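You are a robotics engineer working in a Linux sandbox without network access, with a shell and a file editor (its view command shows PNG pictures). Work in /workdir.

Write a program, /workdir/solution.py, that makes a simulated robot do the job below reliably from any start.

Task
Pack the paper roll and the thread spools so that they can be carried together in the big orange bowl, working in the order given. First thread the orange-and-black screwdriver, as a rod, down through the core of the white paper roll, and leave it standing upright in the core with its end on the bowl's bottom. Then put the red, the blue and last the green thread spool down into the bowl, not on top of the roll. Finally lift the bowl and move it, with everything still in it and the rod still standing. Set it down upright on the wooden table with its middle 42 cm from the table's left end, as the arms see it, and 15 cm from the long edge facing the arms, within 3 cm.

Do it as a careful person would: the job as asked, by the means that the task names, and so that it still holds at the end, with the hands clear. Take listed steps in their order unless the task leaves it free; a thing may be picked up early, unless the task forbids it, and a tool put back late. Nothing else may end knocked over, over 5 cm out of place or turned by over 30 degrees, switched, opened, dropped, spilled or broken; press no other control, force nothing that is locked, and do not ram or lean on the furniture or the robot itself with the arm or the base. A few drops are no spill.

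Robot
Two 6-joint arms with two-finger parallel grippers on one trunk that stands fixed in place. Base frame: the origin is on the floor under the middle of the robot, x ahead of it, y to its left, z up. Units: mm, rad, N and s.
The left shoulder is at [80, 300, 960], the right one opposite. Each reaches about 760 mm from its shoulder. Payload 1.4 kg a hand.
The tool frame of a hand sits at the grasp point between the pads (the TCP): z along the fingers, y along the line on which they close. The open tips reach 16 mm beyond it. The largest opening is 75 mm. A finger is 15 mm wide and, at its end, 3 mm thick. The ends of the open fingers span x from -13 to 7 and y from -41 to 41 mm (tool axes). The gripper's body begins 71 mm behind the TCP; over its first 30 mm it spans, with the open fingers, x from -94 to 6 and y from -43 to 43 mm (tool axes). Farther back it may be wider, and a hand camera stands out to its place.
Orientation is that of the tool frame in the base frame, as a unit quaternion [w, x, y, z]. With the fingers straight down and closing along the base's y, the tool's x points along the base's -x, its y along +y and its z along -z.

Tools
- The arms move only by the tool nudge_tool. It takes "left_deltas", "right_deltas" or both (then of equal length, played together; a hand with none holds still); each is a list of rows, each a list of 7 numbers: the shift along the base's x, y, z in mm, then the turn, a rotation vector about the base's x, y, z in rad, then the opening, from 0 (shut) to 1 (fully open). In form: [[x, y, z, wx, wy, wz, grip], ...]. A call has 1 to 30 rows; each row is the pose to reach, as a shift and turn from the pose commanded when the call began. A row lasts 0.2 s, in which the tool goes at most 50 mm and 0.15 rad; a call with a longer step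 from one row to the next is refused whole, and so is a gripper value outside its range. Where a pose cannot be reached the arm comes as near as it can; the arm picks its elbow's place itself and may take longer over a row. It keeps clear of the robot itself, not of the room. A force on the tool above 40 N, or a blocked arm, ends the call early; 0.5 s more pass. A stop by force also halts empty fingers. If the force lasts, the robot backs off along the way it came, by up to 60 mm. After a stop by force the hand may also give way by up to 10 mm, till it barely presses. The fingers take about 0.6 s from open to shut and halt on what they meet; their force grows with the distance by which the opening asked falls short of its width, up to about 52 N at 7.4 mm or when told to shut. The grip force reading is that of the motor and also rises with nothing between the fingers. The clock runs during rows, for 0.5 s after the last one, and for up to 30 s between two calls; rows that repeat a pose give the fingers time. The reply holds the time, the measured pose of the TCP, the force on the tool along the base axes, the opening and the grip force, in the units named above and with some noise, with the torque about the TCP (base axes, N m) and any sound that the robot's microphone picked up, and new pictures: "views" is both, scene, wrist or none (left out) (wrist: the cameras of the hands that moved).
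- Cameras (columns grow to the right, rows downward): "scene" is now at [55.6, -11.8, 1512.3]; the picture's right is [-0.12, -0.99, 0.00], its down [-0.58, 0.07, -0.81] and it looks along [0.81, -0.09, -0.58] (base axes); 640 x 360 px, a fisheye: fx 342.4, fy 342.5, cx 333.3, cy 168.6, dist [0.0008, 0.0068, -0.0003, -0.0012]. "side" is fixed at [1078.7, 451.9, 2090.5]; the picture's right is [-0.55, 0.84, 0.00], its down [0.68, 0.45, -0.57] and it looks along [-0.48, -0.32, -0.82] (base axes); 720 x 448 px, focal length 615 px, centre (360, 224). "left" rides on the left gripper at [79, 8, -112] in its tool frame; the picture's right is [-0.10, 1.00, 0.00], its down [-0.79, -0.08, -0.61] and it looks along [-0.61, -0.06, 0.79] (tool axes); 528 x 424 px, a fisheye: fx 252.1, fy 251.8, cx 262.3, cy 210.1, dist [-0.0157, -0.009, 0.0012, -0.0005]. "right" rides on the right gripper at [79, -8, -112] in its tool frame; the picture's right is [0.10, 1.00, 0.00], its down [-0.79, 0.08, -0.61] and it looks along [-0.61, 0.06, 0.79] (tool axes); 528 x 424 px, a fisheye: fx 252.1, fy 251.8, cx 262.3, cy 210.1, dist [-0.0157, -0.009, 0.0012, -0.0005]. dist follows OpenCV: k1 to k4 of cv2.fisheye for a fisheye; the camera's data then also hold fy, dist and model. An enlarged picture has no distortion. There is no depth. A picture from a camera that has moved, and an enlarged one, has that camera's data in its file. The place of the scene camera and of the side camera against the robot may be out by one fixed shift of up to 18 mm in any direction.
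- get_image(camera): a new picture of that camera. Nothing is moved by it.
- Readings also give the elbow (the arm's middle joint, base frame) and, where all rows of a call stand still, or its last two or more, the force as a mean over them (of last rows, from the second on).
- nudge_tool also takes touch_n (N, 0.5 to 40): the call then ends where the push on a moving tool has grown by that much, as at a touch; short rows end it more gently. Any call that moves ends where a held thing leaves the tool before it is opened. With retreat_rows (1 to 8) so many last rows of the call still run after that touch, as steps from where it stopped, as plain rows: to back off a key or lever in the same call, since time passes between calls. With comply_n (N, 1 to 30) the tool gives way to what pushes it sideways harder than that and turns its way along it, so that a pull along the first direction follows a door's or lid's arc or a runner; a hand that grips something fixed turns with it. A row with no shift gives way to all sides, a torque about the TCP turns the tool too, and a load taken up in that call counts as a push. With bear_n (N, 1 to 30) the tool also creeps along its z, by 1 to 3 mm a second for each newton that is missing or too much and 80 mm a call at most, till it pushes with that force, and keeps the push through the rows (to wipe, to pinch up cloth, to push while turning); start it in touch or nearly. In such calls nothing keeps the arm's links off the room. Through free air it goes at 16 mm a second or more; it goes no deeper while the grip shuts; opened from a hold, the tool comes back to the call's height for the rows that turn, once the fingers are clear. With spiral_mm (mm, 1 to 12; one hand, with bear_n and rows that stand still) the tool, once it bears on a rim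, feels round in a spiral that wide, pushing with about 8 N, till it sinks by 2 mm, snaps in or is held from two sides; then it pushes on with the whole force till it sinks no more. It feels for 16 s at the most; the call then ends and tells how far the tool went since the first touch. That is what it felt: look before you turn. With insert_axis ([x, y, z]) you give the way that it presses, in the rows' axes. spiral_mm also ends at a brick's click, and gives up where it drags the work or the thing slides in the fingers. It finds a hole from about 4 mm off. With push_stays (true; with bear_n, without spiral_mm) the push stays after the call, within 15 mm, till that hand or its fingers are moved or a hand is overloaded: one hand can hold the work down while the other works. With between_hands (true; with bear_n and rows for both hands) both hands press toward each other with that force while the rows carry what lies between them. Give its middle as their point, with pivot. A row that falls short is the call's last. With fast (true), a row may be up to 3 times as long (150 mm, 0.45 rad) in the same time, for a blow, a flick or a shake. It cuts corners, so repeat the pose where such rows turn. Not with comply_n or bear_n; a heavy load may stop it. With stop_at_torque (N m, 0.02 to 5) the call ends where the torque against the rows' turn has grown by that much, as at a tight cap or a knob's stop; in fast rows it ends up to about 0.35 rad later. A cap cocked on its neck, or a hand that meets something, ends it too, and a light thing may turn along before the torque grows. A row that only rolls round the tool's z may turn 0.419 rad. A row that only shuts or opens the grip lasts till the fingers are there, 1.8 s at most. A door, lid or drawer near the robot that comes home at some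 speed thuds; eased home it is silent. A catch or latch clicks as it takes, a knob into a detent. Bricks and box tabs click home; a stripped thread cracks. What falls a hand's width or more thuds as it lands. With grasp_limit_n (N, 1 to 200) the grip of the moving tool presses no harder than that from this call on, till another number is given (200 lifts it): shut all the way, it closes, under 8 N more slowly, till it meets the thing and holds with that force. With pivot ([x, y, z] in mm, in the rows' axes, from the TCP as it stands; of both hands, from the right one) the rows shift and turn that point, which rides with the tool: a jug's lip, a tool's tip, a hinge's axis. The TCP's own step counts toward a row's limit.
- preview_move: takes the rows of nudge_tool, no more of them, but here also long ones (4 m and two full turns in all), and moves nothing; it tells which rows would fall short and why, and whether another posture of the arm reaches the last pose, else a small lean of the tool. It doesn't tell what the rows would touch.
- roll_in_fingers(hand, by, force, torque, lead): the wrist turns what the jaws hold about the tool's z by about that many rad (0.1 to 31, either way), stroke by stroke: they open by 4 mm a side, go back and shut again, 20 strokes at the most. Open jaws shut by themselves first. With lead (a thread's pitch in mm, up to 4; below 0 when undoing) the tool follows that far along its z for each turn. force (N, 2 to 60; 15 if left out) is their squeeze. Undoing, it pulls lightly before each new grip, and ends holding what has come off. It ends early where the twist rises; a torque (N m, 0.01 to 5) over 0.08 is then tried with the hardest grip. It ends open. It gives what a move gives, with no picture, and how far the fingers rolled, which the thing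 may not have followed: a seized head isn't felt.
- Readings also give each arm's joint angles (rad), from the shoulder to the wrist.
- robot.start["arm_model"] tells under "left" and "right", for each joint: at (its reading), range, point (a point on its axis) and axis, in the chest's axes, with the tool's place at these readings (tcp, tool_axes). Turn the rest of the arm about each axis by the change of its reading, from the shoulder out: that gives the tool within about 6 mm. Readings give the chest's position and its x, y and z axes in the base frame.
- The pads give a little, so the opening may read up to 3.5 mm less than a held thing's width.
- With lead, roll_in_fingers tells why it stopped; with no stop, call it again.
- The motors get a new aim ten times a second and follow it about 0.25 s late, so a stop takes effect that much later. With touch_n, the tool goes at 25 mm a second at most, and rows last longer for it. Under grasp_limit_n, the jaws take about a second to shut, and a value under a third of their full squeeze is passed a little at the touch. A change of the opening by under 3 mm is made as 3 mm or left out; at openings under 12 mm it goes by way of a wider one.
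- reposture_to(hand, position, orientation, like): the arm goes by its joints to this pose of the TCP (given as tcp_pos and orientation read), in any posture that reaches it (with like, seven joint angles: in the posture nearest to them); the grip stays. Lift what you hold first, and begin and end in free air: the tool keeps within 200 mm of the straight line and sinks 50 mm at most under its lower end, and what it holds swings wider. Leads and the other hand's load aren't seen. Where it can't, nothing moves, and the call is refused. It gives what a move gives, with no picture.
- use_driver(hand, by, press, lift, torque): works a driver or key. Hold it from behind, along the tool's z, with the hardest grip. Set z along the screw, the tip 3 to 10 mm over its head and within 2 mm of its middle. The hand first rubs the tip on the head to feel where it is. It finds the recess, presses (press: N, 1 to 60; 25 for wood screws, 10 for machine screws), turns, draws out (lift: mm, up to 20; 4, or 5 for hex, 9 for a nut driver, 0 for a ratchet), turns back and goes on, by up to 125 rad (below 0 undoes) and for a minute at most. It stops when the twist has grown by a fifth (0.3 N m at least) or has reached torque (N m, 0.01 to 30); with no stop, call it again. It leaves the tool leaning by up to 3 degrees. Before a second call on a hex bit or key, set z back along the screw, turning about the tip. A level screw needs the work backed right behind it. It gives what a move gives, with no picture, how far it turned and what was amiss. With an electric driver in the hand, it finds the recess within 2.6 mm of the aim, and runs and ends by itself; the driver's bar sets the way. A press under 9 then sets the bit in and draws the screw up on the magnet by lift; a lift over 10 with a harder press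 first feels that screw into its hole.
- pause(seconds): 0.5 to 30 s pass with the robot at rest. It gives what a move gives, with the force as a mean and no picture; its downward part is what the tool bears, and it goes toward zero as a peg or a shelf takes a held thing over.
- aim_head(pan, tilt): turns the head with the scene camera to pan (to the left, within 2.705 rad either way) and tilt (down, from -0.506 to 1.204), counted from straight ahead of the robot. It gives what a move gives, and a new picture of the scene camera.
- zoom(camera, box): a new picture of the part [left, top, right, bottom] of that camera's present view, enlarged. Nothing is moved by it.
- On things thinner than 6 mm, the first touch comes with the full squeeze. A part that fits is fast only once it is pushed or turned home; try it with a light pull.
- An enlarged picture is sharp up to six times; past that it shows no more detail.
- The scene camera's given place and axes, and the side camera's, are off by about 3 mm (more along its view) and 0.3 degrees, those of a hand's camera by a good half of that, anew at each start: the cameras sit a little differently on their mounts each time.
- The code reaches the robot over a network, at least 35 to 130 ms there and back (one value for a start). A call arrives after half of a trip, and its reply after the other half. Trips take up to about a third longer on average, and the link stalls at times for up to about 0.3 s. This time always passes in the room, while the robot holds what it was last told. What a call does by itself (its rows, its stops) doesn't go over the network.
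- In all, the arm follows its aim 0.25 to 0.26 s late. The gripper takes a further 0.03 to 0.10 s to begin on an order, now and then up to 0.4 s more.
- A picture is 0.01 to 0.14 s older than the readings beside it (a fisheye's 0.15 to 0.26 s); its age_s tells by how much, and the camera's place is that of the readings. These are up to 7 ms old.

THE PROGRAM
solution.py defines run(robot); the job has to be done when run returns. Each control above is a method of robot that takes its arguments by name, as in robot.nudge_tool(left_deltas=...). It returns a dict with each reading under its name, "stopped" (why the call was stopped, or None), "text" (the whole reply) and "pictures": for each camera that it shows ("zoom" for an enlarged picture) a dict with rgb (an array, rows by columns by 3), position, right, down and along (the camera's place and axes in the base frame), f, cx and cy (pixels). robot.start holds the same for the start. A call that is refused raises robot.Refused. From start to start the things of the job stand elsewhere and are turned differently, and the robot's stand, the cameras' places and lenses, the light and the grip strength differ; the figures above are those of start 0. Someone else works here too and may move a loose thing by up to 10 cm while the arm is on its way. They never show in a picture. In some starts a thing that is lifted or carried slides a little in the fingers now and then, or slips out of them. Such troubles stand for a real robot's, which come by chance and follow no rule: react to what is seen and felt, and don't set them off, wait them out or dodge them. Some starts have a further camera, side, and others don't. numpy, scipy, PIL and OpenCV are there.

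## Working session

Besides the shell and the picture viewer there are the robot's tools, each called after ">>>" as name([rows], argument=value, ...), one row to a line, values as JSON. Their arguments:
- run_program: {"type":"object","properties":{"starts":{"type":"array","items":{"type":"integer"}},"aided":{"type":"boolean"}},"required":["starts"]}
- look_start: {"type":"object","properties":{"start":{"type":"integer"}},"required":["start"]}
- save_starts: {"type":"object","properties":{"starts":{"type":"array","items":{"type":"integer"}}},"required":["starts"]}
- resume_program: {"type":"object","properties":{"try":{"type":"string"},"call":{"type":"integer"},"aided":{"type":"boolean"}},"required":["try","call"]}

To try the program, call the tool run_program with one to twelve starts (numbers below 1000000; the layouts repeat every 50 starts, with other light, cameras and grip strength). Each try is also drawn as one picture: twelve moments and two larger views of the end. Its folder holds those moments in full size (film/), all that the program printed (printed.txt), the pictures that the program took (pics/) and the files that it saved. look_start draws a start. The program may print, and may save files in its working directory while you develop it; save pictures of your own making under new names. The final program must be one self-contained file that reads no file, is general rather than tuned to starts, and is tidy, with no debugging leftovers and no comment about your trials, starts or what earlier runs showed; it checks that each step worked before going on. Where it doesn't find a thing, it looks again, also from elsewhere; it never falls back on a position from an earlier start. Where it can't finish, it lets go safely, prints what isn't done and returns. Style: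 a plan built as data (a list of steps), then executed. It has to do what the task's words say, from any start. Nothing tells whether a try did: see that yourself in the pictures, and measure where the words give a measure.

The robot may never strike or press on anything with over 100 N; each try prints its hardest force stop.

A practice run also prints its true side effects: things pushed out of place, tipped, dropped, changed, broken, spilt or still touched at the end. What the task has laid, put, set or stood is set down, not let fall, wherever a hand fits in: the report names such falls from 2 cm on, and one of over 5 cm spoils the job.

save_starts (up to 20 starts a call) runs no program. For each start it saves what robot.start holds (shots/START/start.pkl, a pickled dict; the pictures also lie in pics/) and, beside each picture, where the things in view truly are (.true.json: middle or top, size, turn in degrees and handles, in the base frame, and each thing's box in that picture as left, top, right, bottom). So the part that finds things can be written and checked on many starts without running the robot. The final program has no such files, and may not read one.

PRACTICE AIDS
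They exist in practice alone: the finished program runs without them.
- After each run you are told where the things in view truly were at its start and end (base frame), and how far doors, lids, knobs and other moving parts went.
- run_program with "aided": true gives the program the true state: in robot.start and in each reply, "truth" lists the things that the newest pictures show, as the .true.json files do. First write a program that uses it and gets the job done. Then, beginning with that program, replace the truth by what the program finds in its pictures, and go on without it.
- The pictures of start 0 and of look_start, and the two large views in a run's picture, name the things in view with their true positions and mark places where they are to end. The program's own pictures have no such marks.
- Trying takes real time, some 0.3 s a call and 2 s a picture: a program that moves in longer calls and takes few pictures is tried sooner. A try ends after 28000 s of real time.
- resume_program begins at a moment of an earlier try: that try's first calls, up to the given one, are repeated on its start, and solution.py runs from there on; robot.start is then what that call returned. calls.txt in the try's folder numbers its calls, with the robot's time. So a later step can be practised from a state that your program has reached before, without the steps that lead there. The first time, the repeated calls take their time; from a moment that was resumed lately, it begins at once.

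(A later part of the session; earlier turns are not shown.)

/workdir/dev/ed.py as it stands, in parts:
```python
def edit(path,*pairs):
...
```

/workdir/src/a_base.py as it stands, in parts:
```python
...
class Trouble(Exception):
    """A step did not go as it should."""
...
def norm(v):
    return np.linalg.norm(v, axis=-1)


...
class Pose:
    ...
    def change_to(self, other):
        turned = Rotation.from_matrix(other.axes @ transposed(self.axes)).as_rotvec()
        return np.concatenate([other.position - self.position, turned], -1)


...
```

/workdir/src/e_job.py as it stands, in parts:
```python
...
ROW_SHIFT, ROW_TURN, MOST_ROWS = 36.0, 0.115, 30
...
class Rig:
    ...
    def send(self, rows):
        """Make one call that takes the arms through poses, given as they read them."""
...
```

```bash
cd /workdir; sed -n 1,420p src/e_job.py
```

```text
# ---------------------------------------------------------------- moving and looking

HEAD_TILT = 0.9
ROW_SHIFT, ROW_TURN, MOST_ROWS = 36.0, 0.115, 30
HARDEST_LAG = 15.0      # the arms are soft: lagging so far behind, a hand presses with a few newtons


class Rig:
    """The robot's controls, in terms of true poses."""

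    def __init__(self, robot):
        self.robot = robot
        self.arms = [Arm(name, robot.start) for name in ("left", "right")]
        self.scene = Scene(self.arms)
        self.head = None

    def call(self, control, **arguments):
        try:
            reply = getattr(self.robot, control)(**arguments)
        except self.robot.Refused as refusal:
            raise Trouble(f"{control} was refused: {refusal}") from None
        for arm in self.arms:
            arm.read(reply)
        return reply

    def aim_head(self, pan=0.0):
        self.head = View(self.call("aim_head", pan=pan, tilt=HEAD_TILT)["pictures"]["scene"])
        return self.head

    def picture(self, arm=None, around=None, radius=None, of_load=False):
        """From a hand's camera or else the head's; enlarged to what is around a point, if given."""
        camera = arm.name if arm else "scene"
        if around is None:
            view = View(self.call("get_image", camera=camera)["pictures"][camera])
        else:
            lens = arm.lens.taken_from(arm.pose @ arm.seat) if arm else self.head
            half = min(radius * lens.pixels_per_mm(around), lens.size.min() / 2 - 1)
            middle = np.clip(lens.project(around), half + 0.5, lens.size - half - 0.5)
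            box = np.r_[middle - half, middle + half].tolist()
            view = View(self.call("zoom", camera=camera, box=box)["pictures"]["zoom"])
        view = arm.true_view(view) if arm else view
        for each in self.arms:
            view = view.hiding(each.parts())
            if each.load and not of_load:
                view = view.hiding([(each.pose @ each.hold).carry(SHAPES[each.load].skin)])
        return view

    def play(self, paths, speed=ROW_SHIFT):
        """Move the arms together through closely spaced joints."""
        efforts = []
        for arm, path in paths.items():
            poses = forward(arm.base, path)[0]
            steps = poses[:-1].change_to(poses[1:])
            efforts += [norm(steps[:, :3]) / speed, norm(steps[:, 3:]) / min(ROW_TURN, speed / 200)]
        effort = np.r_[0, np.cumsum(np.max(efforts, 0) + 1e-9)]
        phase = np.linspace(0, 1, int(1.5 * effort[-1]) + 2)[1:]
        marks = effort[-1] * np.r_[phase - np.sin(2 * np.pi * phase) / (4 * np.pi), 1]
        rows = {arm: arm.aims(np.transpose([np.interp(marks, effort, joint) for joint in path.T]))
                for arm, path in paths.items()}
        for first in range(0, len(marks), MOST_ROWS):
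            self.send({arm: poses[first:first + MOST_ROWS] for arm, poses in rows.items()})

    def send(self, rows):
        """Make one call that takes the arms through poses, given as they read them."""
        deltas = {}
        for arm, poses in rows.items():
            changes = arm.command.change_to(poses)
            grips = np.full(len(changes), arm.opening / FULL_OPENING)
            deltas[f"{arm.name}_deltas"] = np.c_[changes, grips].tolist()
        reply = self.call("nudge_tool", **deltas)
        ended_early = reply["stopped"] or "out of reach" in reply["text"]
        for arm, poses in rows.items():
            arm.command = arm.read_pose if ended_early else poses[-1]
        if reply["stopped"]:
            raise Trouble(reply["stopped"])
        for arm, poses in rows.items():
            miss = arm.read_pose.change_to(poses[-1])
            if norm(miss[:3]) > 45 or (ended_early and norm(miss[:3]) + 200 * norm(miss[3:]) > 25):
                raise Trouble(f"the {arm.name} arm fell short of its aim")

    def through(self, arm, stations):
        self.play({arm: np.concatenate([between(a, b, 40) for a, b in zip(stations, stations[1:])])})

    def travel(self, arm, goal):
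        """Take an arm round what is in the way, to a pose or to joints."""
        joints = arm.joints_for(goal) if isinstance(goal, Pose) else goal
        if leeway(joints) < 0:
            raise Trouble(f"the {arm.name} arm can't reach there")
        if abs(joints - arm.joints).max() > 0.04:
            self.through(arm, self.scene.route(arm, joints))

    def straight(self, targets, speed=20.0):
        """Move the tools along straight lines."""
        paths = {arm: arm.joints_for(arm.pose.nudged(between(0, arm.pose.change_to(target), 30)))
                 for arm, target in targets.items()}
        for arm, path in paths.items():
            if leeway(path).min() < min(leeway(path[0]), 0) - 0.1:
                raise Trouble(f"the {arm.name} arm can't reach there")
        self.play(paths, speed)

    def descend(self, ways, short, speed=10.0):
        """Come down in stages, each making up for the lag of the one before, till something bears.

        short is how far above its last pose a hand may be held up.
        """
        def above(index):
            return max(arm.pose.position[2] - way.position[index, 2] for arm, way in ways.items())

        for index in range(min(len(way.position) for way in ways.values())):
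            if above(index) > 1.5:
                self.straight({arm: way[index] for arm, way in ways.items()}, speed)
            if np.mean([arm.lag for arm in ways]) > HARDEST_LAG:
                short -= above(-1)
                self.straight({arm: arm.pose + 0.4 * max(arm.lag, 0) * UP for arm in ways}, speed)
                break
        if short < 0:
            raise Trouble("something is in the way")

    def fingers(self, arms, opening):
        for arm in arms:
            arm.opening = min(opening, FULL_OPENING)
        self.send({arm: arm.command + np.zeros((2, 3)) for arm in arms})

    def park(self):
        for arm in self.arms:
            if not arm.load:
                self.travel(arm, arm.parking)
                arm.command = arm.read_pose


# ---------------------------------------------------------------- the steps

# The wrist's yaw and roll in the pictures from which an arm learns its errors.
CALIBRATION_WRISTS = [(0.0, 0.0), (0.5, 1.5), (-0.6, 0.2), (0.0, -1.5)]
AIM_NEARER = 9.0        # the bowl is set this much nearer to the arms, which eases their reach
PLACE_TOLERANCE = 13.0
CARRY_HEIGHT = 34.0
CARRY_STRIDE = 80.0     # the bowl is looked at after each such stretch
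MOST_SLIDE = 10.0       # of its wall in the fingers


class Job(Rig):
    """The steps of the plan; each raises Trouble where it fails, and can be tried again."""

    bowl_lifted = False

    # ---- keeping track of things

    def outlooks(self):
        """Pictures of the table: enlarged ones from the head, then ones from elsewhere."""
        table = self.scene.table
        spots = [table.corner + 170 * table.inward + way * table.rightward for way in (250, 800, 520)]
        for spot in spots:
            yield self.picture(around=spot, radius=270)
        for pan, spot in zip((0.5, -0.5), spots):
            self.aim_head(pan)
            view = self.picture(around=spot, radius=380)
            self.aim_head()
            yield view
        for arm, spot in zip(self.arms, spots):
            for aim in (spot, self.scene.bowl.position + 150 * arm.side * Y + 60 * X):
                if not arm.load and self.look_from(arm, aim, (300, 380), lambda j: self.from_above(arm, j)):
                    yield self.picture(arm)

    @staticmethod
    def from_above(arm, joints):
        return 4 * (arm.model(joints)[0].axes @ CLEAR_SIGHT)[:, 2]

    def look_from(self, arm, target, distances, cost, gap=35):
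        """Bring a hand's camera to the best place to see a target from, if there is one."""
        joints = self.scene.viewpoints(arm, target, distances, gap)
        if len(joints):
            self.travel(arm, joints[np.argmin(cost(joints) + 0.2 * norm(joints - arm.joints))])
        return len(joints) > 0

    def bowl_near(self, guess, reach):
        """Measure the bowl and the roll in it with the head's camera. Tells whether they are there."""
        scene = self.scene
        freedom = spread((100, 100, 0 if scene.table else 20))
        view = self.picture(around=guess.at(55), radius=135 + reach)
        bowl, support = fit_thing(view, guess, scene.bowl_edges, freedom, reach)
        if support < 0.45:
            return False
        roll, support = fit_thing(view, bowl, roll_edges, spread((10, 10, 0)), 12)
        if support > 0.45:
            scene.packed["roll"] = bowl.inverse @ roll
        scene.bowl = fit_thing(view, bowl, scene.bowl_edges, freedom, 5)[0]
        return True

    def find_bowl(self):
        """Look for the bowl where it was, and then all over the table."""
        scene = self.scene
        height = scene.table.height if scene.table else TABLE_ABOUT
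        if scene.bowl and self.bowl_near(Pose(flat(scene.bowl.position) + height * UP), 14):
            return
        for pan in (0.0, 0.5, -0.5):
            view = self.aim_head(pan)
            if pan:
                self.aim_head()
            for guess in bowl_candidates(view, height):
                guess, support = fit_thing(view, guess, filled_bowl_edges(), spread((100, 100, 10)), 40)
                if support > 0.35 and self.bowl_near(Pose(flat(guess.position) + height * UP), 25):
                    return
        raise Trouble("the bowl is not to be seen")

    def look_around(self, wanted=None):
        """With the arms out of the way, find the bowl and what is still to be packed.

        Tells whether the wanted thing is on the table.
        """
        scene = self.scene
        self.park()
        self.find_bowl()
        if "screwdriver" in scene.packed:
            self.rod_stands()
        missing = {"screwdriver", *THREADS} - set(scene.packed) - {arm.load for arm in self.arms}
        for count, view in enumerate(self.outlooks() if missing else (), 1):
            for name in sorted(missing):
                pose = (find_spool(view, scene.table, scene.bowl, name) if name in THREADS
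                        else find_rod(view, scene.table, scene.bowl))
                if pose:
                    scene.loose[name] = pose
                    missing.remove(name)
            if not missing or (count >= 3 and wanted not in missing):
                break
        scene.push_back_clutter()
        return wanted not in missing

    def sight_bowl(self, arm, reach=14, least=0.45):
        """Tie a hand to the bowl by a look from its camera."""
        view = self.picture(arm)
        if not arm.sight(view, self.scene.bowl, self.scene.bowl_edges, spread(0.7), reach, least):
            raise Trouble(f"the {arm.name} hand doesn't see the bowl where it should be")

    def rod_stands(self, arm=None):
        """Measure the screwdriver in the roll's core. Tells whether it stands there."""
        roll = self.scene.things["roll"]
        rod = find_standing_rod(self.picture(arm, roll.at(150), 100), roll)
        if rod:
            self.scene.packed["screwdriver"] = self.scene.bowl.inverse @ rod
        return rod is not None

    def spool_lies_in_bowl(self, colour, arm, spot):
        """Look into the bowl at a spot. Tells whether there is a spool besides the earlier ones."""
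        scene = self.scene
        if not self.look_from(arm, spot, (200, 250, 300), lambda j: self.from_above(arm, j)):
            return False
        self.sight_bowl(arm)
        view = self.picture(arm, scene.bowl.at(60), 130)
        seen = spools_in_gap(view, scene.bowl)
        for name in set(THREADS) & set(scene.packed) - {colour}:
            seen.sort(key=lambda spool: norm(spool.position - scene.things[name].position))
            if seen and norm(flat(seen[0].position - scene.things[name].position)) < 22:
                scene.packed[name] = scene.bowl.inverse @ seen.pop(0)
        if seen:
            scene.packed[colour] = scene.bowl.inverse @ min(seen, key=lambda s: norm(s.position - spot))
        return bool(seen)

    def measure_load(self, arm, views, edges, swings, slides):
        """See how a thing has swung and slid in the fingers. Tells how far it is from what was thought."""
        swing, back, ahead = combinations(swings, slides, slides)
        guesses = arm.pose @ Pose(times(back, X) + times(ahead, UP), turn(Y, swing)) @ arm.hold
        likeliest = max(guesses, key=lambda guess: sum(likeness(view, guess, edges, 6) for view in views))
        kept, changed = (fit_in_views(views, guess, edges, spread(5, 0.06), 6)
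                         for guess in (arm.pose @ arm.hold, likeliest))
        thing, support = changed if changed[1] > kept[1] + 0.1 else kept
        if support < 0.33:
            raise Trouble("it doesn't show in the fingers")
        skin = SHAPES[arm.load].skin
        before, arm.hold = arm.hold, arm.pose.inverse @ thing
        return norm(arm.hold.carry(skin) - before.carry(skin)).max()

    # ---- taking and leaving things

    def holder(self, name):
        return next((arm for arm in self.arms if arm.load == name), None)

    def check_hold(self, arm):
        if not arm.holds:
            raise Trouble(f"it is not in the {arm.name} hand")

    def take(self, arm, name, grasp):
        """Take a thing from the table, correcting the grasp by close looks."""
        thing = self.scene.loose[name]
        hold = grasp.inverse @ thing
        edges, least = (spool_edges, 0.5) if name in THREADS else (rod_edges, 0.35)
        arm.opening = OPENINGS[name]
        self.travel(arm, way_down(arm, grasp, HOVER))
        for gaps in ([30.0], [16.0, 6.0, 0.0]):
            view = self.picture(arm, thing.position, 60 if name in THREADS else 110)
            thing = arm.sight(view, thing, edges, spread((4, 4, 1), (0, 0, 0.06 * (thing.lean > 0.5))),
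                              14, least)
            if not thing:
                raise Trouble("it is no longer where it was")
            self.scene.loose[name], grasp = thing, thing @ hold.inverse
            self.descend({arm: way_down(arm, grasp, gaps)}, 6)
        self.fingers([arm], 0)
        hold = arm.pose.inverse @ self.scene.loose.pop(name)
        arm.load, arm.hold, arm.grasp = name, hold + -hold.position[1] * Y, arm.pose
        self.check_hold(arm)
        self.straight({arm: backed_off(arm, arm.pose, HOVER * UP)})
        self.check_hold(arm)

    def release(self, arms, opening):
        """Open the fingers a little and draw them up and away."""
        for arm in arms:
            arm.load = None
        self.fingers(arms, opening)
        self.straight({arm: way_down(arm, arm.pose, HOVER) for arm in arms}, 12)

    def lay_down(self, arm, pose):
        """Put what the hand holds on the table."""
        self.travel(arm, backed_off(arm, pose, HOVER * UP))
        self.check_hold(arm)
        self.descend({arm: backed_off(arm, pose, times([25, 10, 3, -1], UP))}, HOVER)
        name = arm.load
        self.scene.loose[name] = arm.pose @ arm.hold
        self.release([arm], OPENINGS[name])

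    def stand_aside(self, arm):
        """Take a laden hand back over the place where it took its load, and look for the bowl anew."""
        above = backed_off(arm, arm.grasp, times([140, 110, 85, HOVER], UP))
        self.travel(arm, above[np.argmax(leeway(arm.joints_for(above)) > 0.02)])
        self.check_hold(arm)
        self.look_around()

    def recover(self):
        """After trouble: forget what has left the fingers, put the bowl down, get the hands clear."""
        scene = self.scene
        for arm in self.arms:
            if arm.load and not arm.holds:
                arm.load = None
                self.fingers([arm], OPENINGS["bowl"])
        if self.carriers:
            self.put_bowl_down(flat(self.held_bowl().position) + scene.table.height * UP)
        for arm in self.arms:
            for _ in range(3):
                if scene.table and scene.clearance(arm, arm.joints, laden=True) < 12:
                    self.straight({arm: way_down(arm, arm.pose, 40)}, 12)

    def give_up(self):
        """Put back what is still held, and take the arms away."""
        for arm in self.arms:
            if arm.load:
                self.lay_down(arm, arm.grasp)
        if self.scene.table:
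            self.park()

    # ---- the steps

    def survey(self):
        scene = self.scene
        for arm in self.arms:
            if arm.pose.position[2] < TABLE_ABOUT + 100:
                above = flat(arm.pose.position) + (TABLE_ABOUT + 125) * UP
                self.straight({arm: Pose(above, turn(Y, -0.2) @ arm.pose.axes)}, 30)
            if scene.table:
                self.travel(arm, arm.parking)
            else:
                self.through(arm, [arm.joints, arm.parking])
        self.find_bowl()
        table, strength = find_table(self.aim_head(), scene.bowl.position)
        if strength < 0.012:
            raise Trouble("the table's edges are not to be seen")
        scene.table = table
        self.look_around()
        for arm in self.arms:
            for index, wrist in enumerate(CALIBRATION_WRISTS):
                self.look_from(arm, scene.bowl.at(80), (290, 350), lambda j: norm(j[:, 4:] - wrist), 55)
                self.sight_bowl(arm, 50 if index < 2 else 25, 0.5)
            self.travel(arm, arm.parking)

    def thread_rod(self):
        scene = self.scene
        if self.holder("screwdriver"):
            self.stand_aside(self.holder("screwdriver"))
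        elif "screwdriver" not in scene.packed:
            self.take_rod()
        if self.holder("screwdriver"):
            self.insert_rod(self.holder("screwdriver"))
        self.park()
        self.find_bowl()
        self.check_rod()

    def check_rod(self):
        """Make sure that the screwdriver stands in the core, by a closer look if need be."""
        if self.rod_stands():
            return
        for arm in self.arms:
            self.face_rod(arm)
            stands = self.rod_stands(arm)
            self.park()
            if stands:
                return
        self.scene.packed.pop("screwdriver", None)
        raise Trouble("the screwdriver doesn't stand in the core")

    def face_rod(self, arm):
        """Bring a hand's camera to where it sees the bowl and what is above the roll."""
        self.look_from(arm, self.scene.bowl.at(135), (280, 330), lambda j: abs(j[:, 4:]).sum(1), 50)
        self.sight_bowl(arm)

    def take_rod(self):
        """Take the screwdriver so that it can be threaded, first laying it otherwise if need be."""
        for _ in range(3):
            if not self.look_around("screwdriver"):
                raise Trouble("the screwdriver is not to be seen")
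            arm = min(self.arms, key=lambda a: norm(a.base - self.scene.loose["screwdriver"].position))
            grasp, laying = rod_handling(self.scene, arm)
            self.take(arm, "screwdriver", grasp)
            if not laying:
                return
            self.lay_down(arm, laying)
        raise Trouble("the screwdriver can't be laid so that it can be threaded")

    def insert_rod(self, arm):
        scene = self.scene
        watcher, = (other for other in self.arms if other is not arm)
        for _ in range(3):
            (direction, leans), cost = threading(scene, arm, arm.hold)
```

```bash
cd /workdir; sed -n 420,600p src/e_job.py; cat dev/build.sh; cat dev/hook.py; cat dev/tt.sh
```

```text
            (direction, leans), cost = threading(scene, arm, arm.hold)
            if not np.isfinite(cost):
                self.lay_down(arm, arm.grasp)
                raise Trouble("the hand can't reach the core as it holds the screwdriver")
            self.travel(arm, threading_poses(scene, arm.hold, direction, leans[0], THREADING_DEPTHS[0]))
            self.check_hold(arm)
            self.face_rod(watcher)
            middle = (arm.pose @ arm.hold).at(-65)
            views = [self.picture(camera, middle, 150, of_load=True) for camera in (None, watcher)]
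            if self.measure_load(arm, views, rod_edges, np.linspace(-0.45, 0.45, 19), (-10, 0, 10)) < 15:
                break
        way = threading_poses(scene, arm.hold, direction, leans[1:], THREADING_DEPTHS[1:])
        self.descend({arm: way}, 20)
        self.check_hold(arm)
        scene.packed["screwdriver"] = scene.bowl.inverse @ arm.pose @ arm.hold
        arm.load = None
        self.fingers([arm], FULL_OPENING)
        self.straight({arm: arm.pose + -70 * unit(flat(arm.pose.axis)) + 15 * UP})

    def pack_spool(self, colour):
        scene = self.scene
        if self.holder(colour):
            self.stand_aside(self.holder(colour))
        elif self.look_around(colour):
            arm = min(self.arms, key=lambda a: norm(a.base - scene.loose[colour].position) - 200 * a.side)
            poses, costs = grasps(scene, arm, colour, scene.loose[colour], OPENINGS[colour])
            placing_tilt = np.interp(norm(scene.bowl.position - arm.base), (560, 660), (0.6, 0.8))
            costs = costs + abs(GRASP_TILTS - placing_tilt)[:, None]
            self.take(arm, colour, poses[cheapest(costs, f"the {colour} spool is out of reach")])
        looks = [(arm, scene.bowl.at(GAP_STANDING) + GAP_RADIUS * heading(around * arm.side))
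                 for around in (2.4, 1.2) for arm in self.arms]
        if self.holder(colour):
            looks.insert(0, (self.holder(colour), self.put_in_gap(self.holder(colour))))
        for arm, spot in looks:
            if self.spool_lies_in_bowl(colour, arm, spot):
                scene.loose.pop(colour, None)
                return
            self.travel(arm, arm.parking)
        scene.packed.pop(colour, None)
        raise Trouble(f"the {colour} spool is not to be seen in the bowl")

    def put_in_gap(self, arm):
        """Put the spool down between the roll and the bowl's wall. Tells where."""
        scene, colour = self.scene, arm.load
        for _ in range(3):
            self.travel(arm, spool_placing(scene, arm)[0])
            self.check_hold(arm)
            self.sight_bowl(arm)
            view = self.picture(arm, (arm.pose @ arm.hold).position, 50, of_load=True)
            if self.measure_load(arm, [view], spool_edges, np.linspace(-0.6, 0.6, 9), (-7, 0, 7)) < 5:
                break
        way = spool_placing(scene, arm)
        self.travel(arm, way[0])
        self.descend({arm: way[1:]}, 16)
        self.check_hold(arm)
        spot = scene.bowl.local((arm.pose @ arm.hold).position)
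        scene.packed[colour] = Pose(GAP_RADIUS * unit(flat(spot)) + GAP_STANDING * UP)
        arm.load = None
        self.fingers([arm], arm.width + RELEASE_PLAY)
        self.straight({arm: way[2]}, 10)
        self.straight({arm: way[0]})
        return scene.things[colour].position

    def carry_bowl(self, from_left_end, from_front_edge):
        scene, table = self.scene, self.scene.table
        goal = table.corner + from_left_end * table.rightward + (from_front_edge - AIM_NEARER) * table.inward
        self.look_around()
        if not self.bowl_lifted or norm(scene.bowl.position - goal) > PLACE_TOLERANCE:
            self.take_bowl(goal)
            self.lift_bowl()
            for left in range(int(norm(goal - scene.bowl.position) / CARRY_STRIDE) + 1, 0, -1):
                way = flat(goal - scene.bowl.position)
                self.move_bowl(goal - way + way / left + CARRY_HEIGHT * UP, 14)
            self.put_bowl_down(goal)
            self.look_around()
        if norm(scene.bowl.position - goal) > PLACE_TOLERANCE:
            raise Trouble("the bowl is not at its place")
        self.check_rod()

    def take_bowl(self, goal):
        """Take the bowl by its rim with both hands."""
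        scene = self.scene
        holds = dict(zip(self.arms, rim_grasps(scene, goal - scene.bowl.position)))
        for arm, hold in holds.items():
            arm.opening = OPENINGS["bowl"]
            self.travel(arm, way_down(arm, scene.bowl @ hold, HOVER))
        for arm in self.arms:
            self.sight_bowl(arm)
        self.descend({arm: way_down(arm, scene.bowl @ hold, [40, 22, 8, 0]) for arm, hold in holds.items()}, 6)
        self.fingers(self.arms, 0)
        for arm in self.arms:
            arm.load, arm.hold, arm.grasp = "bowl", arm.pose.inverse @ scene.bowl, arm.pose
        for arm in self.arms:
            self.check_hold(arm)

    def lift_bowl(self):
        scene = self.scene
        for _ in range(3):
            self.move_bowl(flat(scene.bowl.position) + (scene.table.height + CARRY_HEIGHT) * UP, 8)
            if scene.bowl.position[2] > scene.table.height + 0.6 * CARRY_HEIGHT:
                self.bowl_lifted = True
                return
        raise Trouble("the bowl doesn't come off the table")

    @property
    def carriers(self):
        return [arm for arm in self.arms if arm.load == "bowl"]

    def held_bowl(self):
        """The bowl's pose as the hands tell it."""
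        poses = [arm.pose @ arm.hold for arm in self.carriers]
        return poses[0].nudged(poses[0].change_to(poses[-1]) / 2)

    def hands_for(self, place):
        """The hands' poses, placed to each other as they took the bowl, that have it at a place."""
        moved = np.mean([arm.pose.position - arm.grasp.position for arm in self.carriers], 0)
        return {arm: arm.grasp + (moved + place - self.held_bowl().position) for arm in self.carriers}

    def move_bowl(self, place, speed):
        """Move the held bowl, and see how it then hangs in the fingers."""
        scene = self.scene
        self.straight(self.hands_for(place), speed)
        view = self.picture(None, self.held_bowl().at(55), 160, of_load=True)
        bowl, support = fit_thing(view, self.held_bowl(), scene.bowl_edges, spread(6, (0.1, 0.1, 0)), 20)
        if support < 0.35:
            raise Trouble("the bowl doesn't show in the fingers")
        scene.bowl = bowl
        for arm in self.arms:
            arm.hold = arm.pose.inverse @ bowl
        for arm in self.arms:
            self.check_hold(arm)
            risen = arm.hold.inverse.position[2] - (arm.grasp.position[2] - scene.table.height)
            if risen > MOST_SLIDE or bowl.lean > 0.1:
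                raise Trouble("the bowl has slid in the fingers")

    def put_bowl_down(self, place):
        ways = {arm: pose + times([16, 7, 1, -4], UP) for arm, pose in self.hands_for(place).items()}
        self.descend(ways, np.inf, 5)
        self.scene.bowl = Pose(flat(self.held_bowl().position) + place[2] * UP)
        self.release(self.carriers, OPENINGS["bowl"])

    def attempt(self, action, says):
        try:
            action()
            return True
        except Trouble as trouble:
            print(f"{says}: {trouble}")
            return False

    def perform(self, step):
        for _ in range(ATTEMPTS):
            if self.attempt(lambda: getattr(self, step["do"])(**step["with"]), step["says"]):
                return True
            self.attempt(self.recover, "get clear")
        return False


def run(robot):
    job = Job(robot)
    for index, step in enumerate(PLAN):
        if not job.perform(step):
            job.attempt(job.give_up, "let go")
            print("Not done:", "; ".join(left["says"] for left in PLAN[index:]))
            return
    print("Done.")
#!/bin/bash
cd /workdir; cat src/a_base.py src/b_vision.py src/c_arm.py src/d_scene.py src/e_job.py > solution.py
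[ "$1" = final ] || cat dev/hook.py >> solution.py
python3 -c "import ast;ast.parse(open('solution.py').read())"; wc -l solution.py


# ================= development hook (not part of the final program)
import pickle as _pk, sys as _sys, traceback as _tb, io as _io
np.set_printoptions(precision=1, suppress=True, linewidth=200)
_LOG = []; _TRACE = []
def _note(*a):
    _TRACE.append(f"[{len(_LOG)-1}] " + " ".join(str(x) for x in a))
def _pack(r):
    r = dict(r)
    if r.get("pictures"):
        r["pictures"] = {k: {**p, "rgb": cv2.imencode(".png", p["rgb"])[1]} for k, p in r["pictures"].items()}
    return r
class _Rec:
    def __init__(s, robot):
        s.robot = robot; s.start = robot.start; s.Refused = robot.Refused; _LOG.append(("start", {}, _pack(robot.start)))
    def __getattr__(s, name):
        def f(**kw):
            who = ">".join(fr.name for fr in _tb.extract_stack()[:-2] if fr.name in Job.__dict__ or fr.name in Rig.__dict__)
            who = who.replace(">send", "").replace("perform>", "").replace(">straight>play", "").replace(">through>play", "").replace(">picture", "").replace(">lower>close_in", ">lower")
            try: r = getattr(s.robot, name)(**kw)
            except s.Refused as e:
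                _LOG.append((name, kw, {"refused": str(e)})); _note(who, name, "REFUSED", e); raise
            _LOG.append((name, kw, _pack(r)))
            ex = ""
            for h in ("left", "right"):
                if h + "_deltas" in kw:
                    ex += f" {h[0]}:{len(kw[h+'_deltas'])} p{np.array(r[h+'_tcp_pos'])} F{np.array(r[h+'_wrist_force'])} w{r[h+'_grip_width']}"
            if name == "nudge_tool" and _GOAL: ex += " miss " + " ".join(str(a.model(inverse(a.base, Pose(r[a.name+'_tcp_pos'], Rotation.from_quat(np.roll(r[a.name+'_orientation'],-1)).as_matrix())))[0].position - t.position) for a, t in _GOAL.items())
            _note(who, name if name != "nudge_tool" else "", kw.get("camera", ""), ex, r.get("stopped") or "", [l for l in r["text"].split("\n") if "reach" in l or "sound" in l or "heard" in l] or "")
            return r
        return f
_GOAL = {}
_st = Rig.straight
def _straight(self, targets, *a, **k):
    _GOAL.update(targets)
    try: return _st(self, targets, *a, **k)
    finally: _GOAL.clear()
Rig.straight = _straight
_fe = fit_edges
_FITS = []
def fit_edges(model, edges, mean, covariance, reach, *a, **k):
    x, c, su = _fe(model, edges, mean, covariance, reach, *a, **k)
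    v0, p0 = model(mean); v1, p1 = model(x)
    d = (v1.camera.inverse @ p1).position - (v0.camera.inverse @ p0).position
    if _KEEP: _FITS.append((len(_LOG) - 1, edges, v0, p0, v1, p1, su))
    if _sys._getframe(2).f_code.co_name not in ("fit_spool",):
        _note("   fit", edges.__name__, f"{su:.2f}", "moved", v0.camera.axes @ d, "at", p1.position)
    return x, c, su
_KEEP = False
_print = print
def print(*a):
    _note("PRINT", *a); _print(f"[{len(_LOG)-1}]", *a)
_run = run
def run(robot):
    try: _run(_Rec(robot))
    finally:
        if not _KEEP:
            _pk.dump(_LOG, open("log.pkl", "wb")); open("trace.txt", "w").write("\n".join(_TRACE) + "\n")
#!/bin/bash
# tt.sh run from to : compact trace
awk -v a=$2 -v b=$3 '{n=substr($1,2,length($1)-2)+0; if(n>=a&&n<=b)print}' /workdir/runs/$1/trace.txt | grep -v "fit roll_edges" | sed -E 's/ +/ /g; s/\[ /[/g; s/ \]/]/g; s/(thread_rod|pack_spool|carry_bowl|survey)>//; s/>descend>/>desc>/' | cut -c1-${4:-210}
```

```bash
cd /workdir; cat src/b_vision.py
```

```text
# ---------------------------------------------------------------- pictures

class View:
    """A picture with its camera."""

    def __init__(self, picture):
        self.camera = Pose(picture["position"],
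                           np.array([picture[k] for k in ("right", "down", "along")], float).T)
        self.focal = np.array([picture["f"], picture.get("fy", picture["f"])])
        self.centre = np.array([picture["cx"], picture["cy"]])
        self.fisheye = picture["dist"] if picture.get("model") == "fisheye" else None
        self.size = np.array(picture["rgb"].shape[1::-1])
        self.hidden = np.zeros(self.size[::-1], np.uint8)
        self.rgb = cv2.GaussianBlur(picture["rgb"].astype(np.float32), (0, 0), 0.7)
        red, green, blue = np.moveaxis(self.rgb, -1, 0)
        white = (green + blue) / max(np.percentile(green + blue, 90), 1)
        self.maps = {
            "orange": np.log((red + 12) / (green + 12)),
            "grey": np.log((blue + 12) / (red + 12)),
            "dark": -np.log(green + 40),
            "pale": np.log(blue + 40),
            "white": white,
            "black": -white,
        }
        self.maps["either"] = self.maps["dark"]

    def taken_from(self, camera):
        other = copy.copy(self)
        other.camera = camera
        return other

    def hiding(self, clouds):
        """The same picture, less what lies behind these convex clouds of points."""
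        other = copy.copy(self)
        other.hidden = self.hidden.copy()
        for cloud in clouds:
            pixels = self.project(cloud[self.camera.local(cloud)[:, 2] > 30])
            if len(pixels) > 2:
                hull = cv2.convexHull(np.clip(pixels, -5000, 5000).astype(np.int32))
                cv2.fillConvexPoly(other.hidden, hull, 1)
        return other

    @property
    def eye(self):
        return self.camera.position

    def project(self, points):
        local = self.camera.local(points)
        if self.fisheye is None:
            return self.centre + self.focal * local[..., :2] / np.maximum(local[..., 2:], 1e-3)
        angle = np.arctan2(norm(local[..., :2]), local[..., 2])
        bent = angle * np.polyval([*self.fisheye[::-1], 1], np.minimum(angle, 1.6) ** 2)
        return self.centre + self.focal * times(bent, unit(local[..., :2]))

    def shows(self, pixels, border=3):
        inside = ((pixels > border) & (pixels < self.size - border)).all(-1)
        return inside & (self.sample(self.hidden, pixels) == 0)

    def pixels_per_mm(self, point):
        return self.focal[0] / norm(point - self.eye)

    @staticmethod
    def sample(image, pixels):
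        rows = (pixels.reshape(-1, pixels.shape[-2], 2) - 0.5).astype(np.float32)
        values = cv2.remap(image, rows, None, cv2.INTER_LINEAR, borderMode=cv2.BORDER_REPLICATE)
        return values.reshape(pixels.shape[:-1] + image.shape[2:])

    def tints(self, points):
        """log(red / green), log(blue / green) and log(green) at points of the room."""
        red, green, blue = np.moveaxis(np.log(self.sample(self.rgb, self.project(points)) + 8), -1, 0)
        return np.stack([red - green, blue - green, green], -1)


def plane_grid(x_range, y_range, height, step):
    x, y = np.meshgrid(np.arange(*x_range, step), np.arange(*y_range, step), indexing="ij")
    return np.stack([x, y, np.full_like(x, height)], -1)


# An edge is (map, points, outward normals): the map is higher inside it than outside,
# save for "either", which may be higher or lower.
# The functions below give them in the thing's own frame, for an eye in that frame.

def outline(profile, eye, count):
    """Evenly spaced points on the silhouette of a convex body of revolution."""
    points = solid(profile)
    local = (points - eye) @ axes_along(points.mean(0) - eye)
    image = local[:, :2] / local[:, 2:]
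    hull = cv2.convexHull(image.astype(np.float32), returnPoints=False)[:, 0]
    hull = np.r_[hull, hull[0]]
    run = np.r_[0, np.cumsum(norm(np.diff(image[hull], axis=0)))]
    wanted = (np.arange(count) + 0.5) * run[-1] / count
    side = np.searchsorted(run, wanted) - 1
    start, stop = points[hull[side]], points[hull[side + 1]]
    rim = start + times((wanted - run[side]) / (run[side + 1] - run[side]), stop - start)
    normals = unit(np.cross(stop - start, rim - eye))
    return rim, times(np.sign(((rim - points.mean(0)) * normals).sum(1)), normals)


def flanks(profile, eye, count):
    """The two long sides of a body of revolution."""
    heights = np.linspace(profile[0][0] + 2, profile[-1][0] - 2, count)
    radii = np.interp(heights, *np.transpose(profile))
    side = unit(np.cross(UP, eye))
    points = np.concatenate([times(heights, UP) + times(sign * radii, side) for sign in (1, -1)])
    return points, np.repeat([side, -side], count, axis=0)


def front_arc(height, radius, outward, eye, count, width=1.0):
    """The part of a ring round the axis that faces the eye."""
    radial = heading(bearing(eye) + np.linspace(-width, width, count))
    points = height * UP + radius * radial
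    normals = unit(np.cross(np.cross(UP, radial), points - eye))
    return points, times(np.sign(outward * normals[:, 2]), normals)


def roll_edges(eye):
    return [("white", *outline([(ROLL_TOP, ROLL_RADIUS)], eye, 60)),
            ("black", *outline([(ROLL_TOP, CORE_RADIUS)], eye, 24))]


def bowl_edges(eye):
    return [("orange", *outline(BOWL_OUTSIDE, eye, 130))]


def spool_edges(eye):
    body = [(5 - SPOOL_BODY_HALF, SPOOL_BODY_RADIUS), (SPOOL_BODY_HALF - 5, SPOOL_BODY_RADIUS)]
    edges = [("dark", *flanks(body, eye, 8))]
    for end in (1, -1):
        radius = SPOOL_RADIUS if end * eye[2] > SPOOL_BODY_HALF else SPOOL_BODY_RADIUS
        edges.append(("dark", *front_arc(end * SPOOL_BODY_HALF, radius, end, eye, 8, 0.8)))
    cap = [(np.copysign(h, eye[2]), SPOOL_RADIUS) for h in (SPOOL_BODY_HALF, SPOOL_HALF)]
    return edges + [("pale", *outline(cap, eye, 16))]


def handle_edges(eye):
    return [("grey", *flanks(ROD_GRIP, eye, 14)),
            ("orange", *flanks(ROD_KNOB[1:], eye, 5)),
            ("grey", *front_arc(*ROD_GRIP[0], -1, eye, 8)),
            ("grey", *front_arc(*ROD_GRIP[-1], 1, eye, 8))]


def rod_edges(eye):
    return handle_edges(eye) + [("dark", *outline(ROD_BIT, eye, 12)),
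                                ("either", *flanks([(-142, 3), (-62, 3)], eye, 14))]


def caps_edges(eye):
    """A spool's flanges, of which only the nearer shows from along its axis."""
    ends = (1, -1) if abs(unit(eye)[2]) < 0.6 else (np.sign(eye[2]),)
    return [("pale", *outline([(end * h, SPOOL_RADIUS) for h in (SPOOL_BODY_HALF, SPOOL_HALF)], eye, 24))
            for end in ends]


def placed_edges(edges, pose, view):
    return [(name, pose.carry(points), normals @ pose.axes.T)
            for name, points, normals in edges(pose.local(view.eye))]


def edge_pixels(view, points, normals):
    pixels = view.project(points)
    return pixels, unit(view.project(points + 0.3 * normals) - pixels)


def best_shift(view, edges, reach, steps=14, cap=0.3):
    """The shift of the edges in the picture (pixels) that suits it best, and its score."""
    line = np.linspace(-reach, reach, 2 * steps + 1)
    shifts = combinations(line, line).T[:, None]
    gap = max(1.4 * reach / steps, 1.5)
    contrasts = []
    for name, points, normals in edges:
        pixels, outward = edge_pixels(view, points, normals)
        inside, outside = (view.sample(view.maps[name], pixels + shifts + side * gap * outward)
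                           for side in (-1, 1))
        contrast = abs(inside - outside) if name == "either" else inside - outside
        contrasts.append(np.clip(contrast, -cap, cap) * view.shows(pixels + shifts))
    scores = np.concatenate(contrasts, 1).mean(1) / cap
    return shifts[scores.argmax(), 0], scores.max()


def snap(view, edges, reach):
    """For each edge point the picture's own edge near it, as (point, pixel, normal, found)."""
    blur = max(1.0, reach / 8)
    offsets = np.arange(-reach - 3 * blur, reach + 3 * blur, 0.5)
    weights = np.exp(-0.5 * (offsets / reach) ** 2) * (abs(offsets) <= reach)
    matches = []
    for name, points, normals in edges:
        pixels, outward = edge_pixels(view, points, normals)
        across = view.sample(view.maps[name], pixels[:, None] + times(offsets, outward[:, None]))
        drop = -2 * blur * ndimage.gaussian_filter1d(across, 2 * blur, axis=1, order=1)
        drop = abs(drop) if name == "either" else drop
        peak = np.clip((drop * weights).argmax(1), 1, len(offsets) - 2)
        before, top, after = (drop[np.arange(len(peak)), peak + k] for k in (-1, 0, 1))
        fine = np.clip(0.5 * (before - after) / np.minimum(before - 2 * top + after, -1e-9), -1, 1)
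        found = pixels + times(offsets[peak] + 0.5 * fine, outward)
        matches.append((points, found, outward, (top > 0.02) & view.shows(found)))
    return [np.concatenate(column) for column in zip(*matches)]


def solve(residual, x, mean, information, scale, noise):
    """Robust least squares with a Gaussian prior; gives the estimate and its information."""
    for _ in range(3):
        r = residual(x)
        jacobian = np.stack([residual(x + step) - r for step in 1e-4 * np.eye(len(x))], 1) / 1e-4
        weighted = jacobian.T / (1 + (r / scale) ** 2) / noise ** 2
        total = weighted @ jacobian + information
        x = x - np.linalg.solve(total, weighted @ r + information @ (x - mean))
    return x, total


def fit_edges(model, edges, mean, covariance, reach, noise=1.5):
    """Fit a model, which turns numbers into a view and a thing's pose, to the picture's edges.

    reach (mm) is how far off the edges may be at first. Gives the numbers, their covariance
    and the share of the edge points in sight that the picture bears out.
    """
    information = np.linalg.inv(covariance)

    def pixels(x, points):
        view, pose = model(x)
        return view.project(pose.carry(points))

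    view, pose = model(mean)
    placed = placed_edges(edges, pose, view)
    points = np.concatenate([edge[1] for edge in placed])
    scale = view.pixels_per_mm(points.mean(0))
    own, wanted = pose.local(points), view.project(points) + best_shift(view, placed, reach * scale)[0]
    x, total = solve(lambda x: (pixels(x, own) - wanted).ravel(),
                     mean, mean, information, 1e3, 4 * scale)

    def residual(x):
        return ((pixels(x, own) - found) * outward).sum(1)

    fine = max(2.5, 1.2 * scale)
    for band in (max(reach * scale / 3, 2 * fine), max(reach * scale / 6, 1.5 * fine), fine, fine):
        view, pose = model(x)
        points, found, outward, good = snap(view, placed_edges(edges, pose, view), band)
        own, found, outward = pose.local(points[good]), found[good], outward[good]
        x, total = solve(residual, x, mean, information, band / 4, noise * max(scale, 1))
    shown = max(view.shows(view.project(points)).sum(), 0.35 * len(points))
    return x, np.linalg.inv(total), (abs(residual(x)) < 0.55 * fine).sum() / shown


def spread(shift, turned=0.0):
    """The covariance of a pose that may be off by so much along and about the axes."""
    return np.diag((np.r_[np.broadcast_to(shift, 3), np.broadcast_to(turned, 3)] + 1e-4) ** 2)


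def fit_thing(view, pose, edges, covariance, reach):
    """The thing's pose as the picture shows it, and how well the picture bears it out."""
    x, _, support = fit_edges(lambda x: (view, pose.nudged(x)), edges, np.zeros(6), covariance, reach)
    return pose.nudged(x), support


def fit_in_views(views, pose, edges, covariance, reach):
    """As fit_thing, from several pictures."""
    x, supports = np.zeros(6), []
    for view in views:
        *fit, support = fit_edges(lambda x: (view, pose.nudged(x)), edges, x, covariance, reach)
        supports.append(support)
        if support > 0.35:
            x, covariance = fit
    return pose.nudged(x), np.mean(supports)


def likeness(view, pose, edges, reach):
    """A quick score for the thing being within reach (mm) of this pose."""
    return best_shift(view, placed_edges(edges, pose, view), reach * view.pixels_per_mm(pose.position),
                      steps=int(np.clip(reach, 5, 10)), cap=0.4)[1]


# ---------------------------------------------------------------- finding things

@dataclass
class Table:
    corner: np.ndarray      # of the top, where the front edge meets the left end
    inward: np.ndarray      # from the front edge
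    rightward: np.ndarray   # from the left end

    @property
    def height(self):
        return self.corner[2]

    def inset(self, points):
        """How far points lie inside the front edge and the left end."""
        return np.minimum((points - self.corner) @ self.inward,
                          (points - self.corner) @ self.rightward)

    def grid(self, above, step, depth=430):
        return plane_grid((self.corner[0] - 10, self.corner[0] + depth),
                          (-800.0, self.corner[1]), self.height + above, step)

    def tint(self, view):
        points = self.grid(0, 12, 280)
        tints = view.tints(points)[view.shows(view.project(points))]
        return np.median(tints, 0) if len(tints) else np.zeros(3)


def peaks(score, count, apart):
    """Indices of the highest local maxima."""
    where = np.argwhere(score == ndimage.maximum_filter(score, apart))
    return [tuple(i) for i in where[np.argsort(-score[tuple(where.T)])[:count]]]


def bowl_candidates(view, height):
    """Where the picture is orange and suggests the bowl's outline, the likeliest first."""
    grid = plane_grid((250.0, 900.0), (-600.0, 600.0), height + 65, 5)
    orange = view.tints(grid)[..., 0]
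    orange = ramp(orange - np.median(orange), 0.15, 0.35) * view.shows(view.project(grid))
    orange = ndimage.gaussian_filter(orange, 14)
    feet = grid[::8, ::8][orange[::8, ::8] > 0.4 * orange.max()] - 65 * UP
    return sorted(map(Pose, feet), key=lambda foot: -likeness(view, foot, filled_bowl_edges(), 30))[:3]


def filled_bowl_edges(roll_offset=np.zeros(3)):
    def edges(eye):
        return bowl_edges(eye) + [(name, points + roll_offset, normals)
                                  for name, points, normals in roll_edges(eye - roll_offset)]
    return edges


def strongest_border(view, starts, along, outward, depths):
    """The straight edge of the wood beyond starts: a point on it, its normal and its strength.

    depths are how far below the top the borders lie that show at this edge.
    """
    distances = np.arange(0.0, 900.0, 2.0)
    slopes = np.linspace(-0.1, 0.1, 41)
    shifts = np.rint(np.multiply.outer(slopes, (starts - starts.mean(0)) @ along) / 2).astype(int)
    columns = np.clip(shifts[..., None] + np.arange(len(distances)), 0, len(distances) - 1)
    scores = 1.0
    for depth in depths:
        points = starts[:, None] + times(distances, outward) - depth * UP
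        change = ndimage.gaussian_filter1d(view.tints(points), 1.2, axis=1, order=1)
        drop = np.clip(-change[..., 0], 0, None) + 0.3 * abs(change[..., 2])
        drop = np.minimum(drop, 0.05) * view.shows(view.project(points))
        scores = scores * drop[np.arange(len(starts))[:, None], columns].mean(1) ** (1 / len(depths))
    best = scores.max(0)
    first = np.argmax(best > 0.75 * best.max())
    nearest = first + best[first:first + 8].argmax()
    slope = slopes[scores[:, nearest].argmax()]
    return starts.mean(0) + distances[nearest] * outward, unit(outward - slope * along), best[nearest]


def find_table(view, foot):
    """The table's corner, from its front edge before the bowl and its left end beside it."""
    starts = foot + times(np.arange(-400.0, 300.0, 10.0), Y) - 60 * X
    front, forward, front_score = strongest_border(view, starts, Y, -X, (0, TABLE_THICK))
    starts = front + times(np.arange(15.0, 260.0, 5.0), X) + (foot[1] + 200 - front[1]) * Y
    left, _, left_score = strongest_border(view, starts, X, Y, (0,))
    leftward = np.cross(forward, UP)
    corner = front + ((left - front) @ leftward) * leftward
    return Table(corner, -forward, -leftward), min(front_score, left_score)


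def in_sight(view, bowl, points):
    """Which points are in the picture and not hidden by the bowl."""
    return view.hiding([bowl.carry(solid(BOWL_OUTSIDE + (0, 3)))]).shows(view.project(points))


def lying_rod(place, direction, height):
    """The screwdriver on the table, with its handle at place and its butt toward direction."""
    return Pose(flat(place) + (height + ROD_REST) * UP,
                axes_along(heading(direction) + ROD_DROOP * UP, UP))


def rod_candidates(view, table, bowl):
    """Where a dark grip, an orange knob and a thin shaft line up."""
    step = 3.0
    grid = table.grid(ROD_REST, step)
    tint = view.tints(grid) - table.tint(view)
    light = tint[..., 2] - ndimage.median_filter(tint[..., 2], 9)
    maps = {
        "grip": ramp(-tint[..., 2], 0.2, 0.6) * ramp(tint[..., 1] - tint[..., 0], 0.05, 0.25),
        "knob": ramp(tint[..., 0], 0.04, 0.2),
        "thin": ramp(abs(light), 0.03, 0.25),
    }
    # Stripes along the screwdriver: map, from, to, nearest to and farthest from its axis, weight.
    stripes = [("grip", -25, 30, 0, 9, 1.0), ("grip", -30, 35, 27, 33, -0.7),
               ("knob", -52, -33, 0, 8, 0.7), ("knob", -55, -30, 24, 30, -0.7),
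               ("knob", 37, 45, 0, 8, 0.2),
               ("thin", -160, -70, 0, 4, 0.8), ("thin", -160, -70, 14, 20, -0.8)]
    seen = in_sight(view, bowl, grid)
    offsets = plane_grid((-165.0, 166.0), (-165.0, 166.0), 0.0, step)
    directions = all_round(72)
    scores = np.zeros((len(directions), *grid.shape[:2]), np.float32)
    for score, direction in zip(scores, directions):
        along, across = offsets @ heading(direction), abs(offsets @ heading(direction + np.pi / 2))
        for name, image in maps.items():
            masks = [(weight, (along >= a) & (along <= b) & (across >= c) & (across <= d))
                     for part, a, b, c, d, weight in stripes if part == name]
            kernel = sum(weight * mask / mask.sum() for weight, mask in masks)
            score += cv2.filter2D(image * seen, -1, kernel, borderType=cv2.BORDER_CONSTANT)
    best = scores.max(0)
    return [lying_rod(grid[i], directions[scores[:, i[0], i[1]].argmax()], table.height)
            for i in peaks(best, 3, 15) if best[i] > 1.4]


def tint_along(view, thing, heights, radius):
    """The tint of the side that a body of revolution turns to the camera."""
    eye = thing.local(view.eye)
    points = np.concatenate([front_arc(h, radius, 1, eye, 5, 0.6)[0] for h in heights])
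    return np.median(view.tints(thing.carry(points)), 0)


def find_rod(view, table, bowl):
    """The screwdriver lying on the table, or None."""
    for guess in rod_candidates(view, table, bowl):
        rod, support = fit_thing(view, guess, rod_edges, spread((20, 20, 1), (0, 0, 0.15)), 12)
        grip, knob = (tint_along(view, rod, heights, 13) - table.tint(view)
                      for heights in ((-15, 0, 15), (-46, -40, -34)))
        if support > 0.3 and grip[2] < -0.4 and knob[0] > 0.1 and table.inset(rod.position) > 0:
            return rod
    return None


def thread_colour(view, spool, table):
    """The name of the thread's colour, or None where it is no thread."""
    tint = tint_along(view, spool, (-6, 0, 4), SPOOL_BODY_RADIUS) - table.tint(view)
    name = min(THREADS, key=lambda colour: norm(tint[:2] - THREADS[colour]))
    return name if norm(tint[:2] - THREADS[name]) < 0.5 and tint[2] < -0.25 else None


def spool_candidates(view, table, bowl, colour):
    """Small dark patches of about that colour."""
    grid = table.grid(SPOOL_RADIUS + 3, 3.0)
    tint = view.tints(grid) - table.tint(view)
    distances = {name: norm(tint[..., :2] - mean) for name, mean in THREADS.items()}
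    like = ramp(-tint[..., 2], 0.2, 0.7) * ramp(-distances[colour], -0.55, -0.25)
    like *= distances[colour] <= np.min(list(distances.values()), 0)
    score = ndimage.gaussian_filter(like, 2) - 1.5 * ndimage.gaussian_filter(like, 8)
    score[~in_sight(view, bowl, grid)] = 0
    return [grid[i] for i in peaks(score, 5, 11) if score[i] > 0.1]


def fit_spool(view, near, height):
    """The spool near a point, standing or lying, and how well the picture bears it out."""
    ray = unit(near - view.eye)

    def guess(above, axis):
        return Pose(near + ray * (height + above - near[2]) / ray[2], axes_along(axis))

    lying = max((guess(SPOOL_RADIUS, heading(a)) for a in all_round(24)[:12]),
                key=lambda spool: likeness(view, spool, spool_edges, 14))
    fits = [fit_thing(view, guess(SPOOL_HALF, UP), spool_edges, spread((20, 20, 1)), 14),
            fit_thing(view, lying, spool_edges, spread((20, 20, 1), (0, 0, 0.3)), 14)]
    return max(fits, key=lambda fit: fit[1])


def find_spool(view, table, bowl, colour):
    """The spool of that colour on the table, or None."""
    fits = [fit_spool(view, near, table.height) for near in spool_candidates(view, table, bowl, colour)]
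    fits = [(spool, support) for spool, support in fits
            if support > 0.6 and thread_colour(view, spool, table) == colour]
    return max(fits, key=lambda fit: fit[1])[0] if fits else None


def find_standing_rod(view, roll):
    """The screwdriver as it leans in the roll's core with its tip on the bowl's bottom, or None."""
    def standing(direction, lean):
        axis = unit(UP + lean * heading(direction))
        at_mouth = roll.at(ROLL_TOP) + min(90 * lean, CORE_RADIUS - 3) * heading(direction)
        return Pose(at_mouth + (-ROD_TIP - CORE_DEPTH / axis[2]) * axis, axes_along(axis))

    guesses = [standing(0, 0)] + [standing(*how) for how in itertools.product(all_round(10), (0.14, 0.27))]
    guesses.sort(key=lambda rod: -likeness(view, rod, handle_edges, 6))
    rod, support = max((fit_thing(view, guess, handle_edges, spread((6, 6, 1.5), (0.08, 0.08, 0)), 6)
                        for guess in guesses[:3]), key=lambda fit: fit[1])
    at_mouth = roll.local(rod.at(ROD_TIP + CORE_DEPTH))
    return rod if support > 0.35 and norm(at_mouth[:2]) < CORE_RADIUS + 6 else None


def spools_in_gap(view, bowl):
    """The spools that show between the roll and the bowl's wall, standing or lying."""
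    view = view.hiding([bowl.carry(solid([(ROLL_TOP, ROLL_RADIUS + 2)]))])
    around = all_round(36)
    spools = []
    for height, axes in ((GAP_STANDING, np.eye(3)), (GAP_LYING, axes_along(heading(around + np.pi / 2)))):
        guesses = bowl @ Pose(GAP_RADIUS * heading(around) + height * UP, axes)
        scores = np.array([likeness(view, guesses[i], caps_edges, 7) for i in range(len(around))])
        for index in np.argsort(-scores)[:np.sum(scores > 0.4)]:
            if likeness(view, guesses[index], caps_edges, 7) > 0.35:
                spool, support = fit_thing(view, guesses[index], caps_edges, spread(5, 0.15), 7)
                if support > 0.6 and all(norm(spool.position - s.position) > 22 for s in spools):
                    spools.append(spool)
                    view = view.hiding([spool.carry(SPOOL.skin)])
    return spools
```

```bash
cd /workdir; cat dev/ed.py; python3 - <<'E'
import sys; sys.path.insert(0,'dev')
from ed import edit
edit('e_job',
'''            self.send({arm: poses[first:first + MOST_ROWS] for arm, poses in rows.items()})
''','''            part = {arm: poses[first:first + MOST_ROWS] for arm, poses in rows.items()}
            ended_early = self.send(part)
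            for arm, poses in part.items():
                miss = arm.read_pose.change_to(poses[-1])
                if norm(miss[:3]) > 45 or (ended_early and norm(miss[:3]) + 200 * norm(miss[3:]) > 25):
                    raise Trouble(f"the {arm.name} arm fell short of its aim")
''',
'''        """Make one call that takes the arms through poses, given as they read them."""''',
'''        """Take the arms through poses, given as they read them. Tells whether the call ended early."""''',
'''        for arm, poses in rows.items():
            miss = arm.read_pose.change_to(poses[-1])
            if norm(miss[:3]) > 45 or (ended_early and norm(miss[:3]) + 200 * norm(miss[3:]) > 25):
                raise Trouble(f"the {arm.name} arm fell short of its aim")

    def through''','''        return ended_early

    def through''',
'''AIM_NEARER = 9.0        # the bowl is set this much nearer to the arms, which eases their reach''',
'''AIM_NEARER = 10.0       # the bowl is aimed this much nearer to the arms, within the 30 allowed''')
E
dev/build.sh
```

```text
def edit(path,*pairs):
    s=open('/workdir/src/'+path+'.py').read()
    for old,new in zip(pairs[::2],pairs[1::2]):
        if isinstance(old,tuple):
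            a=s.index(old[0]); b=s.index(old[1],a) if old[1] else len(s); s=s[:a]+new+s[b:]
        else:
            assert s.count(old)==1,(s.count(old),old); s=s.replace(old,new)
    open('/workdir/src/'+path+'.py','w').write(s)
1851 solution.py
```

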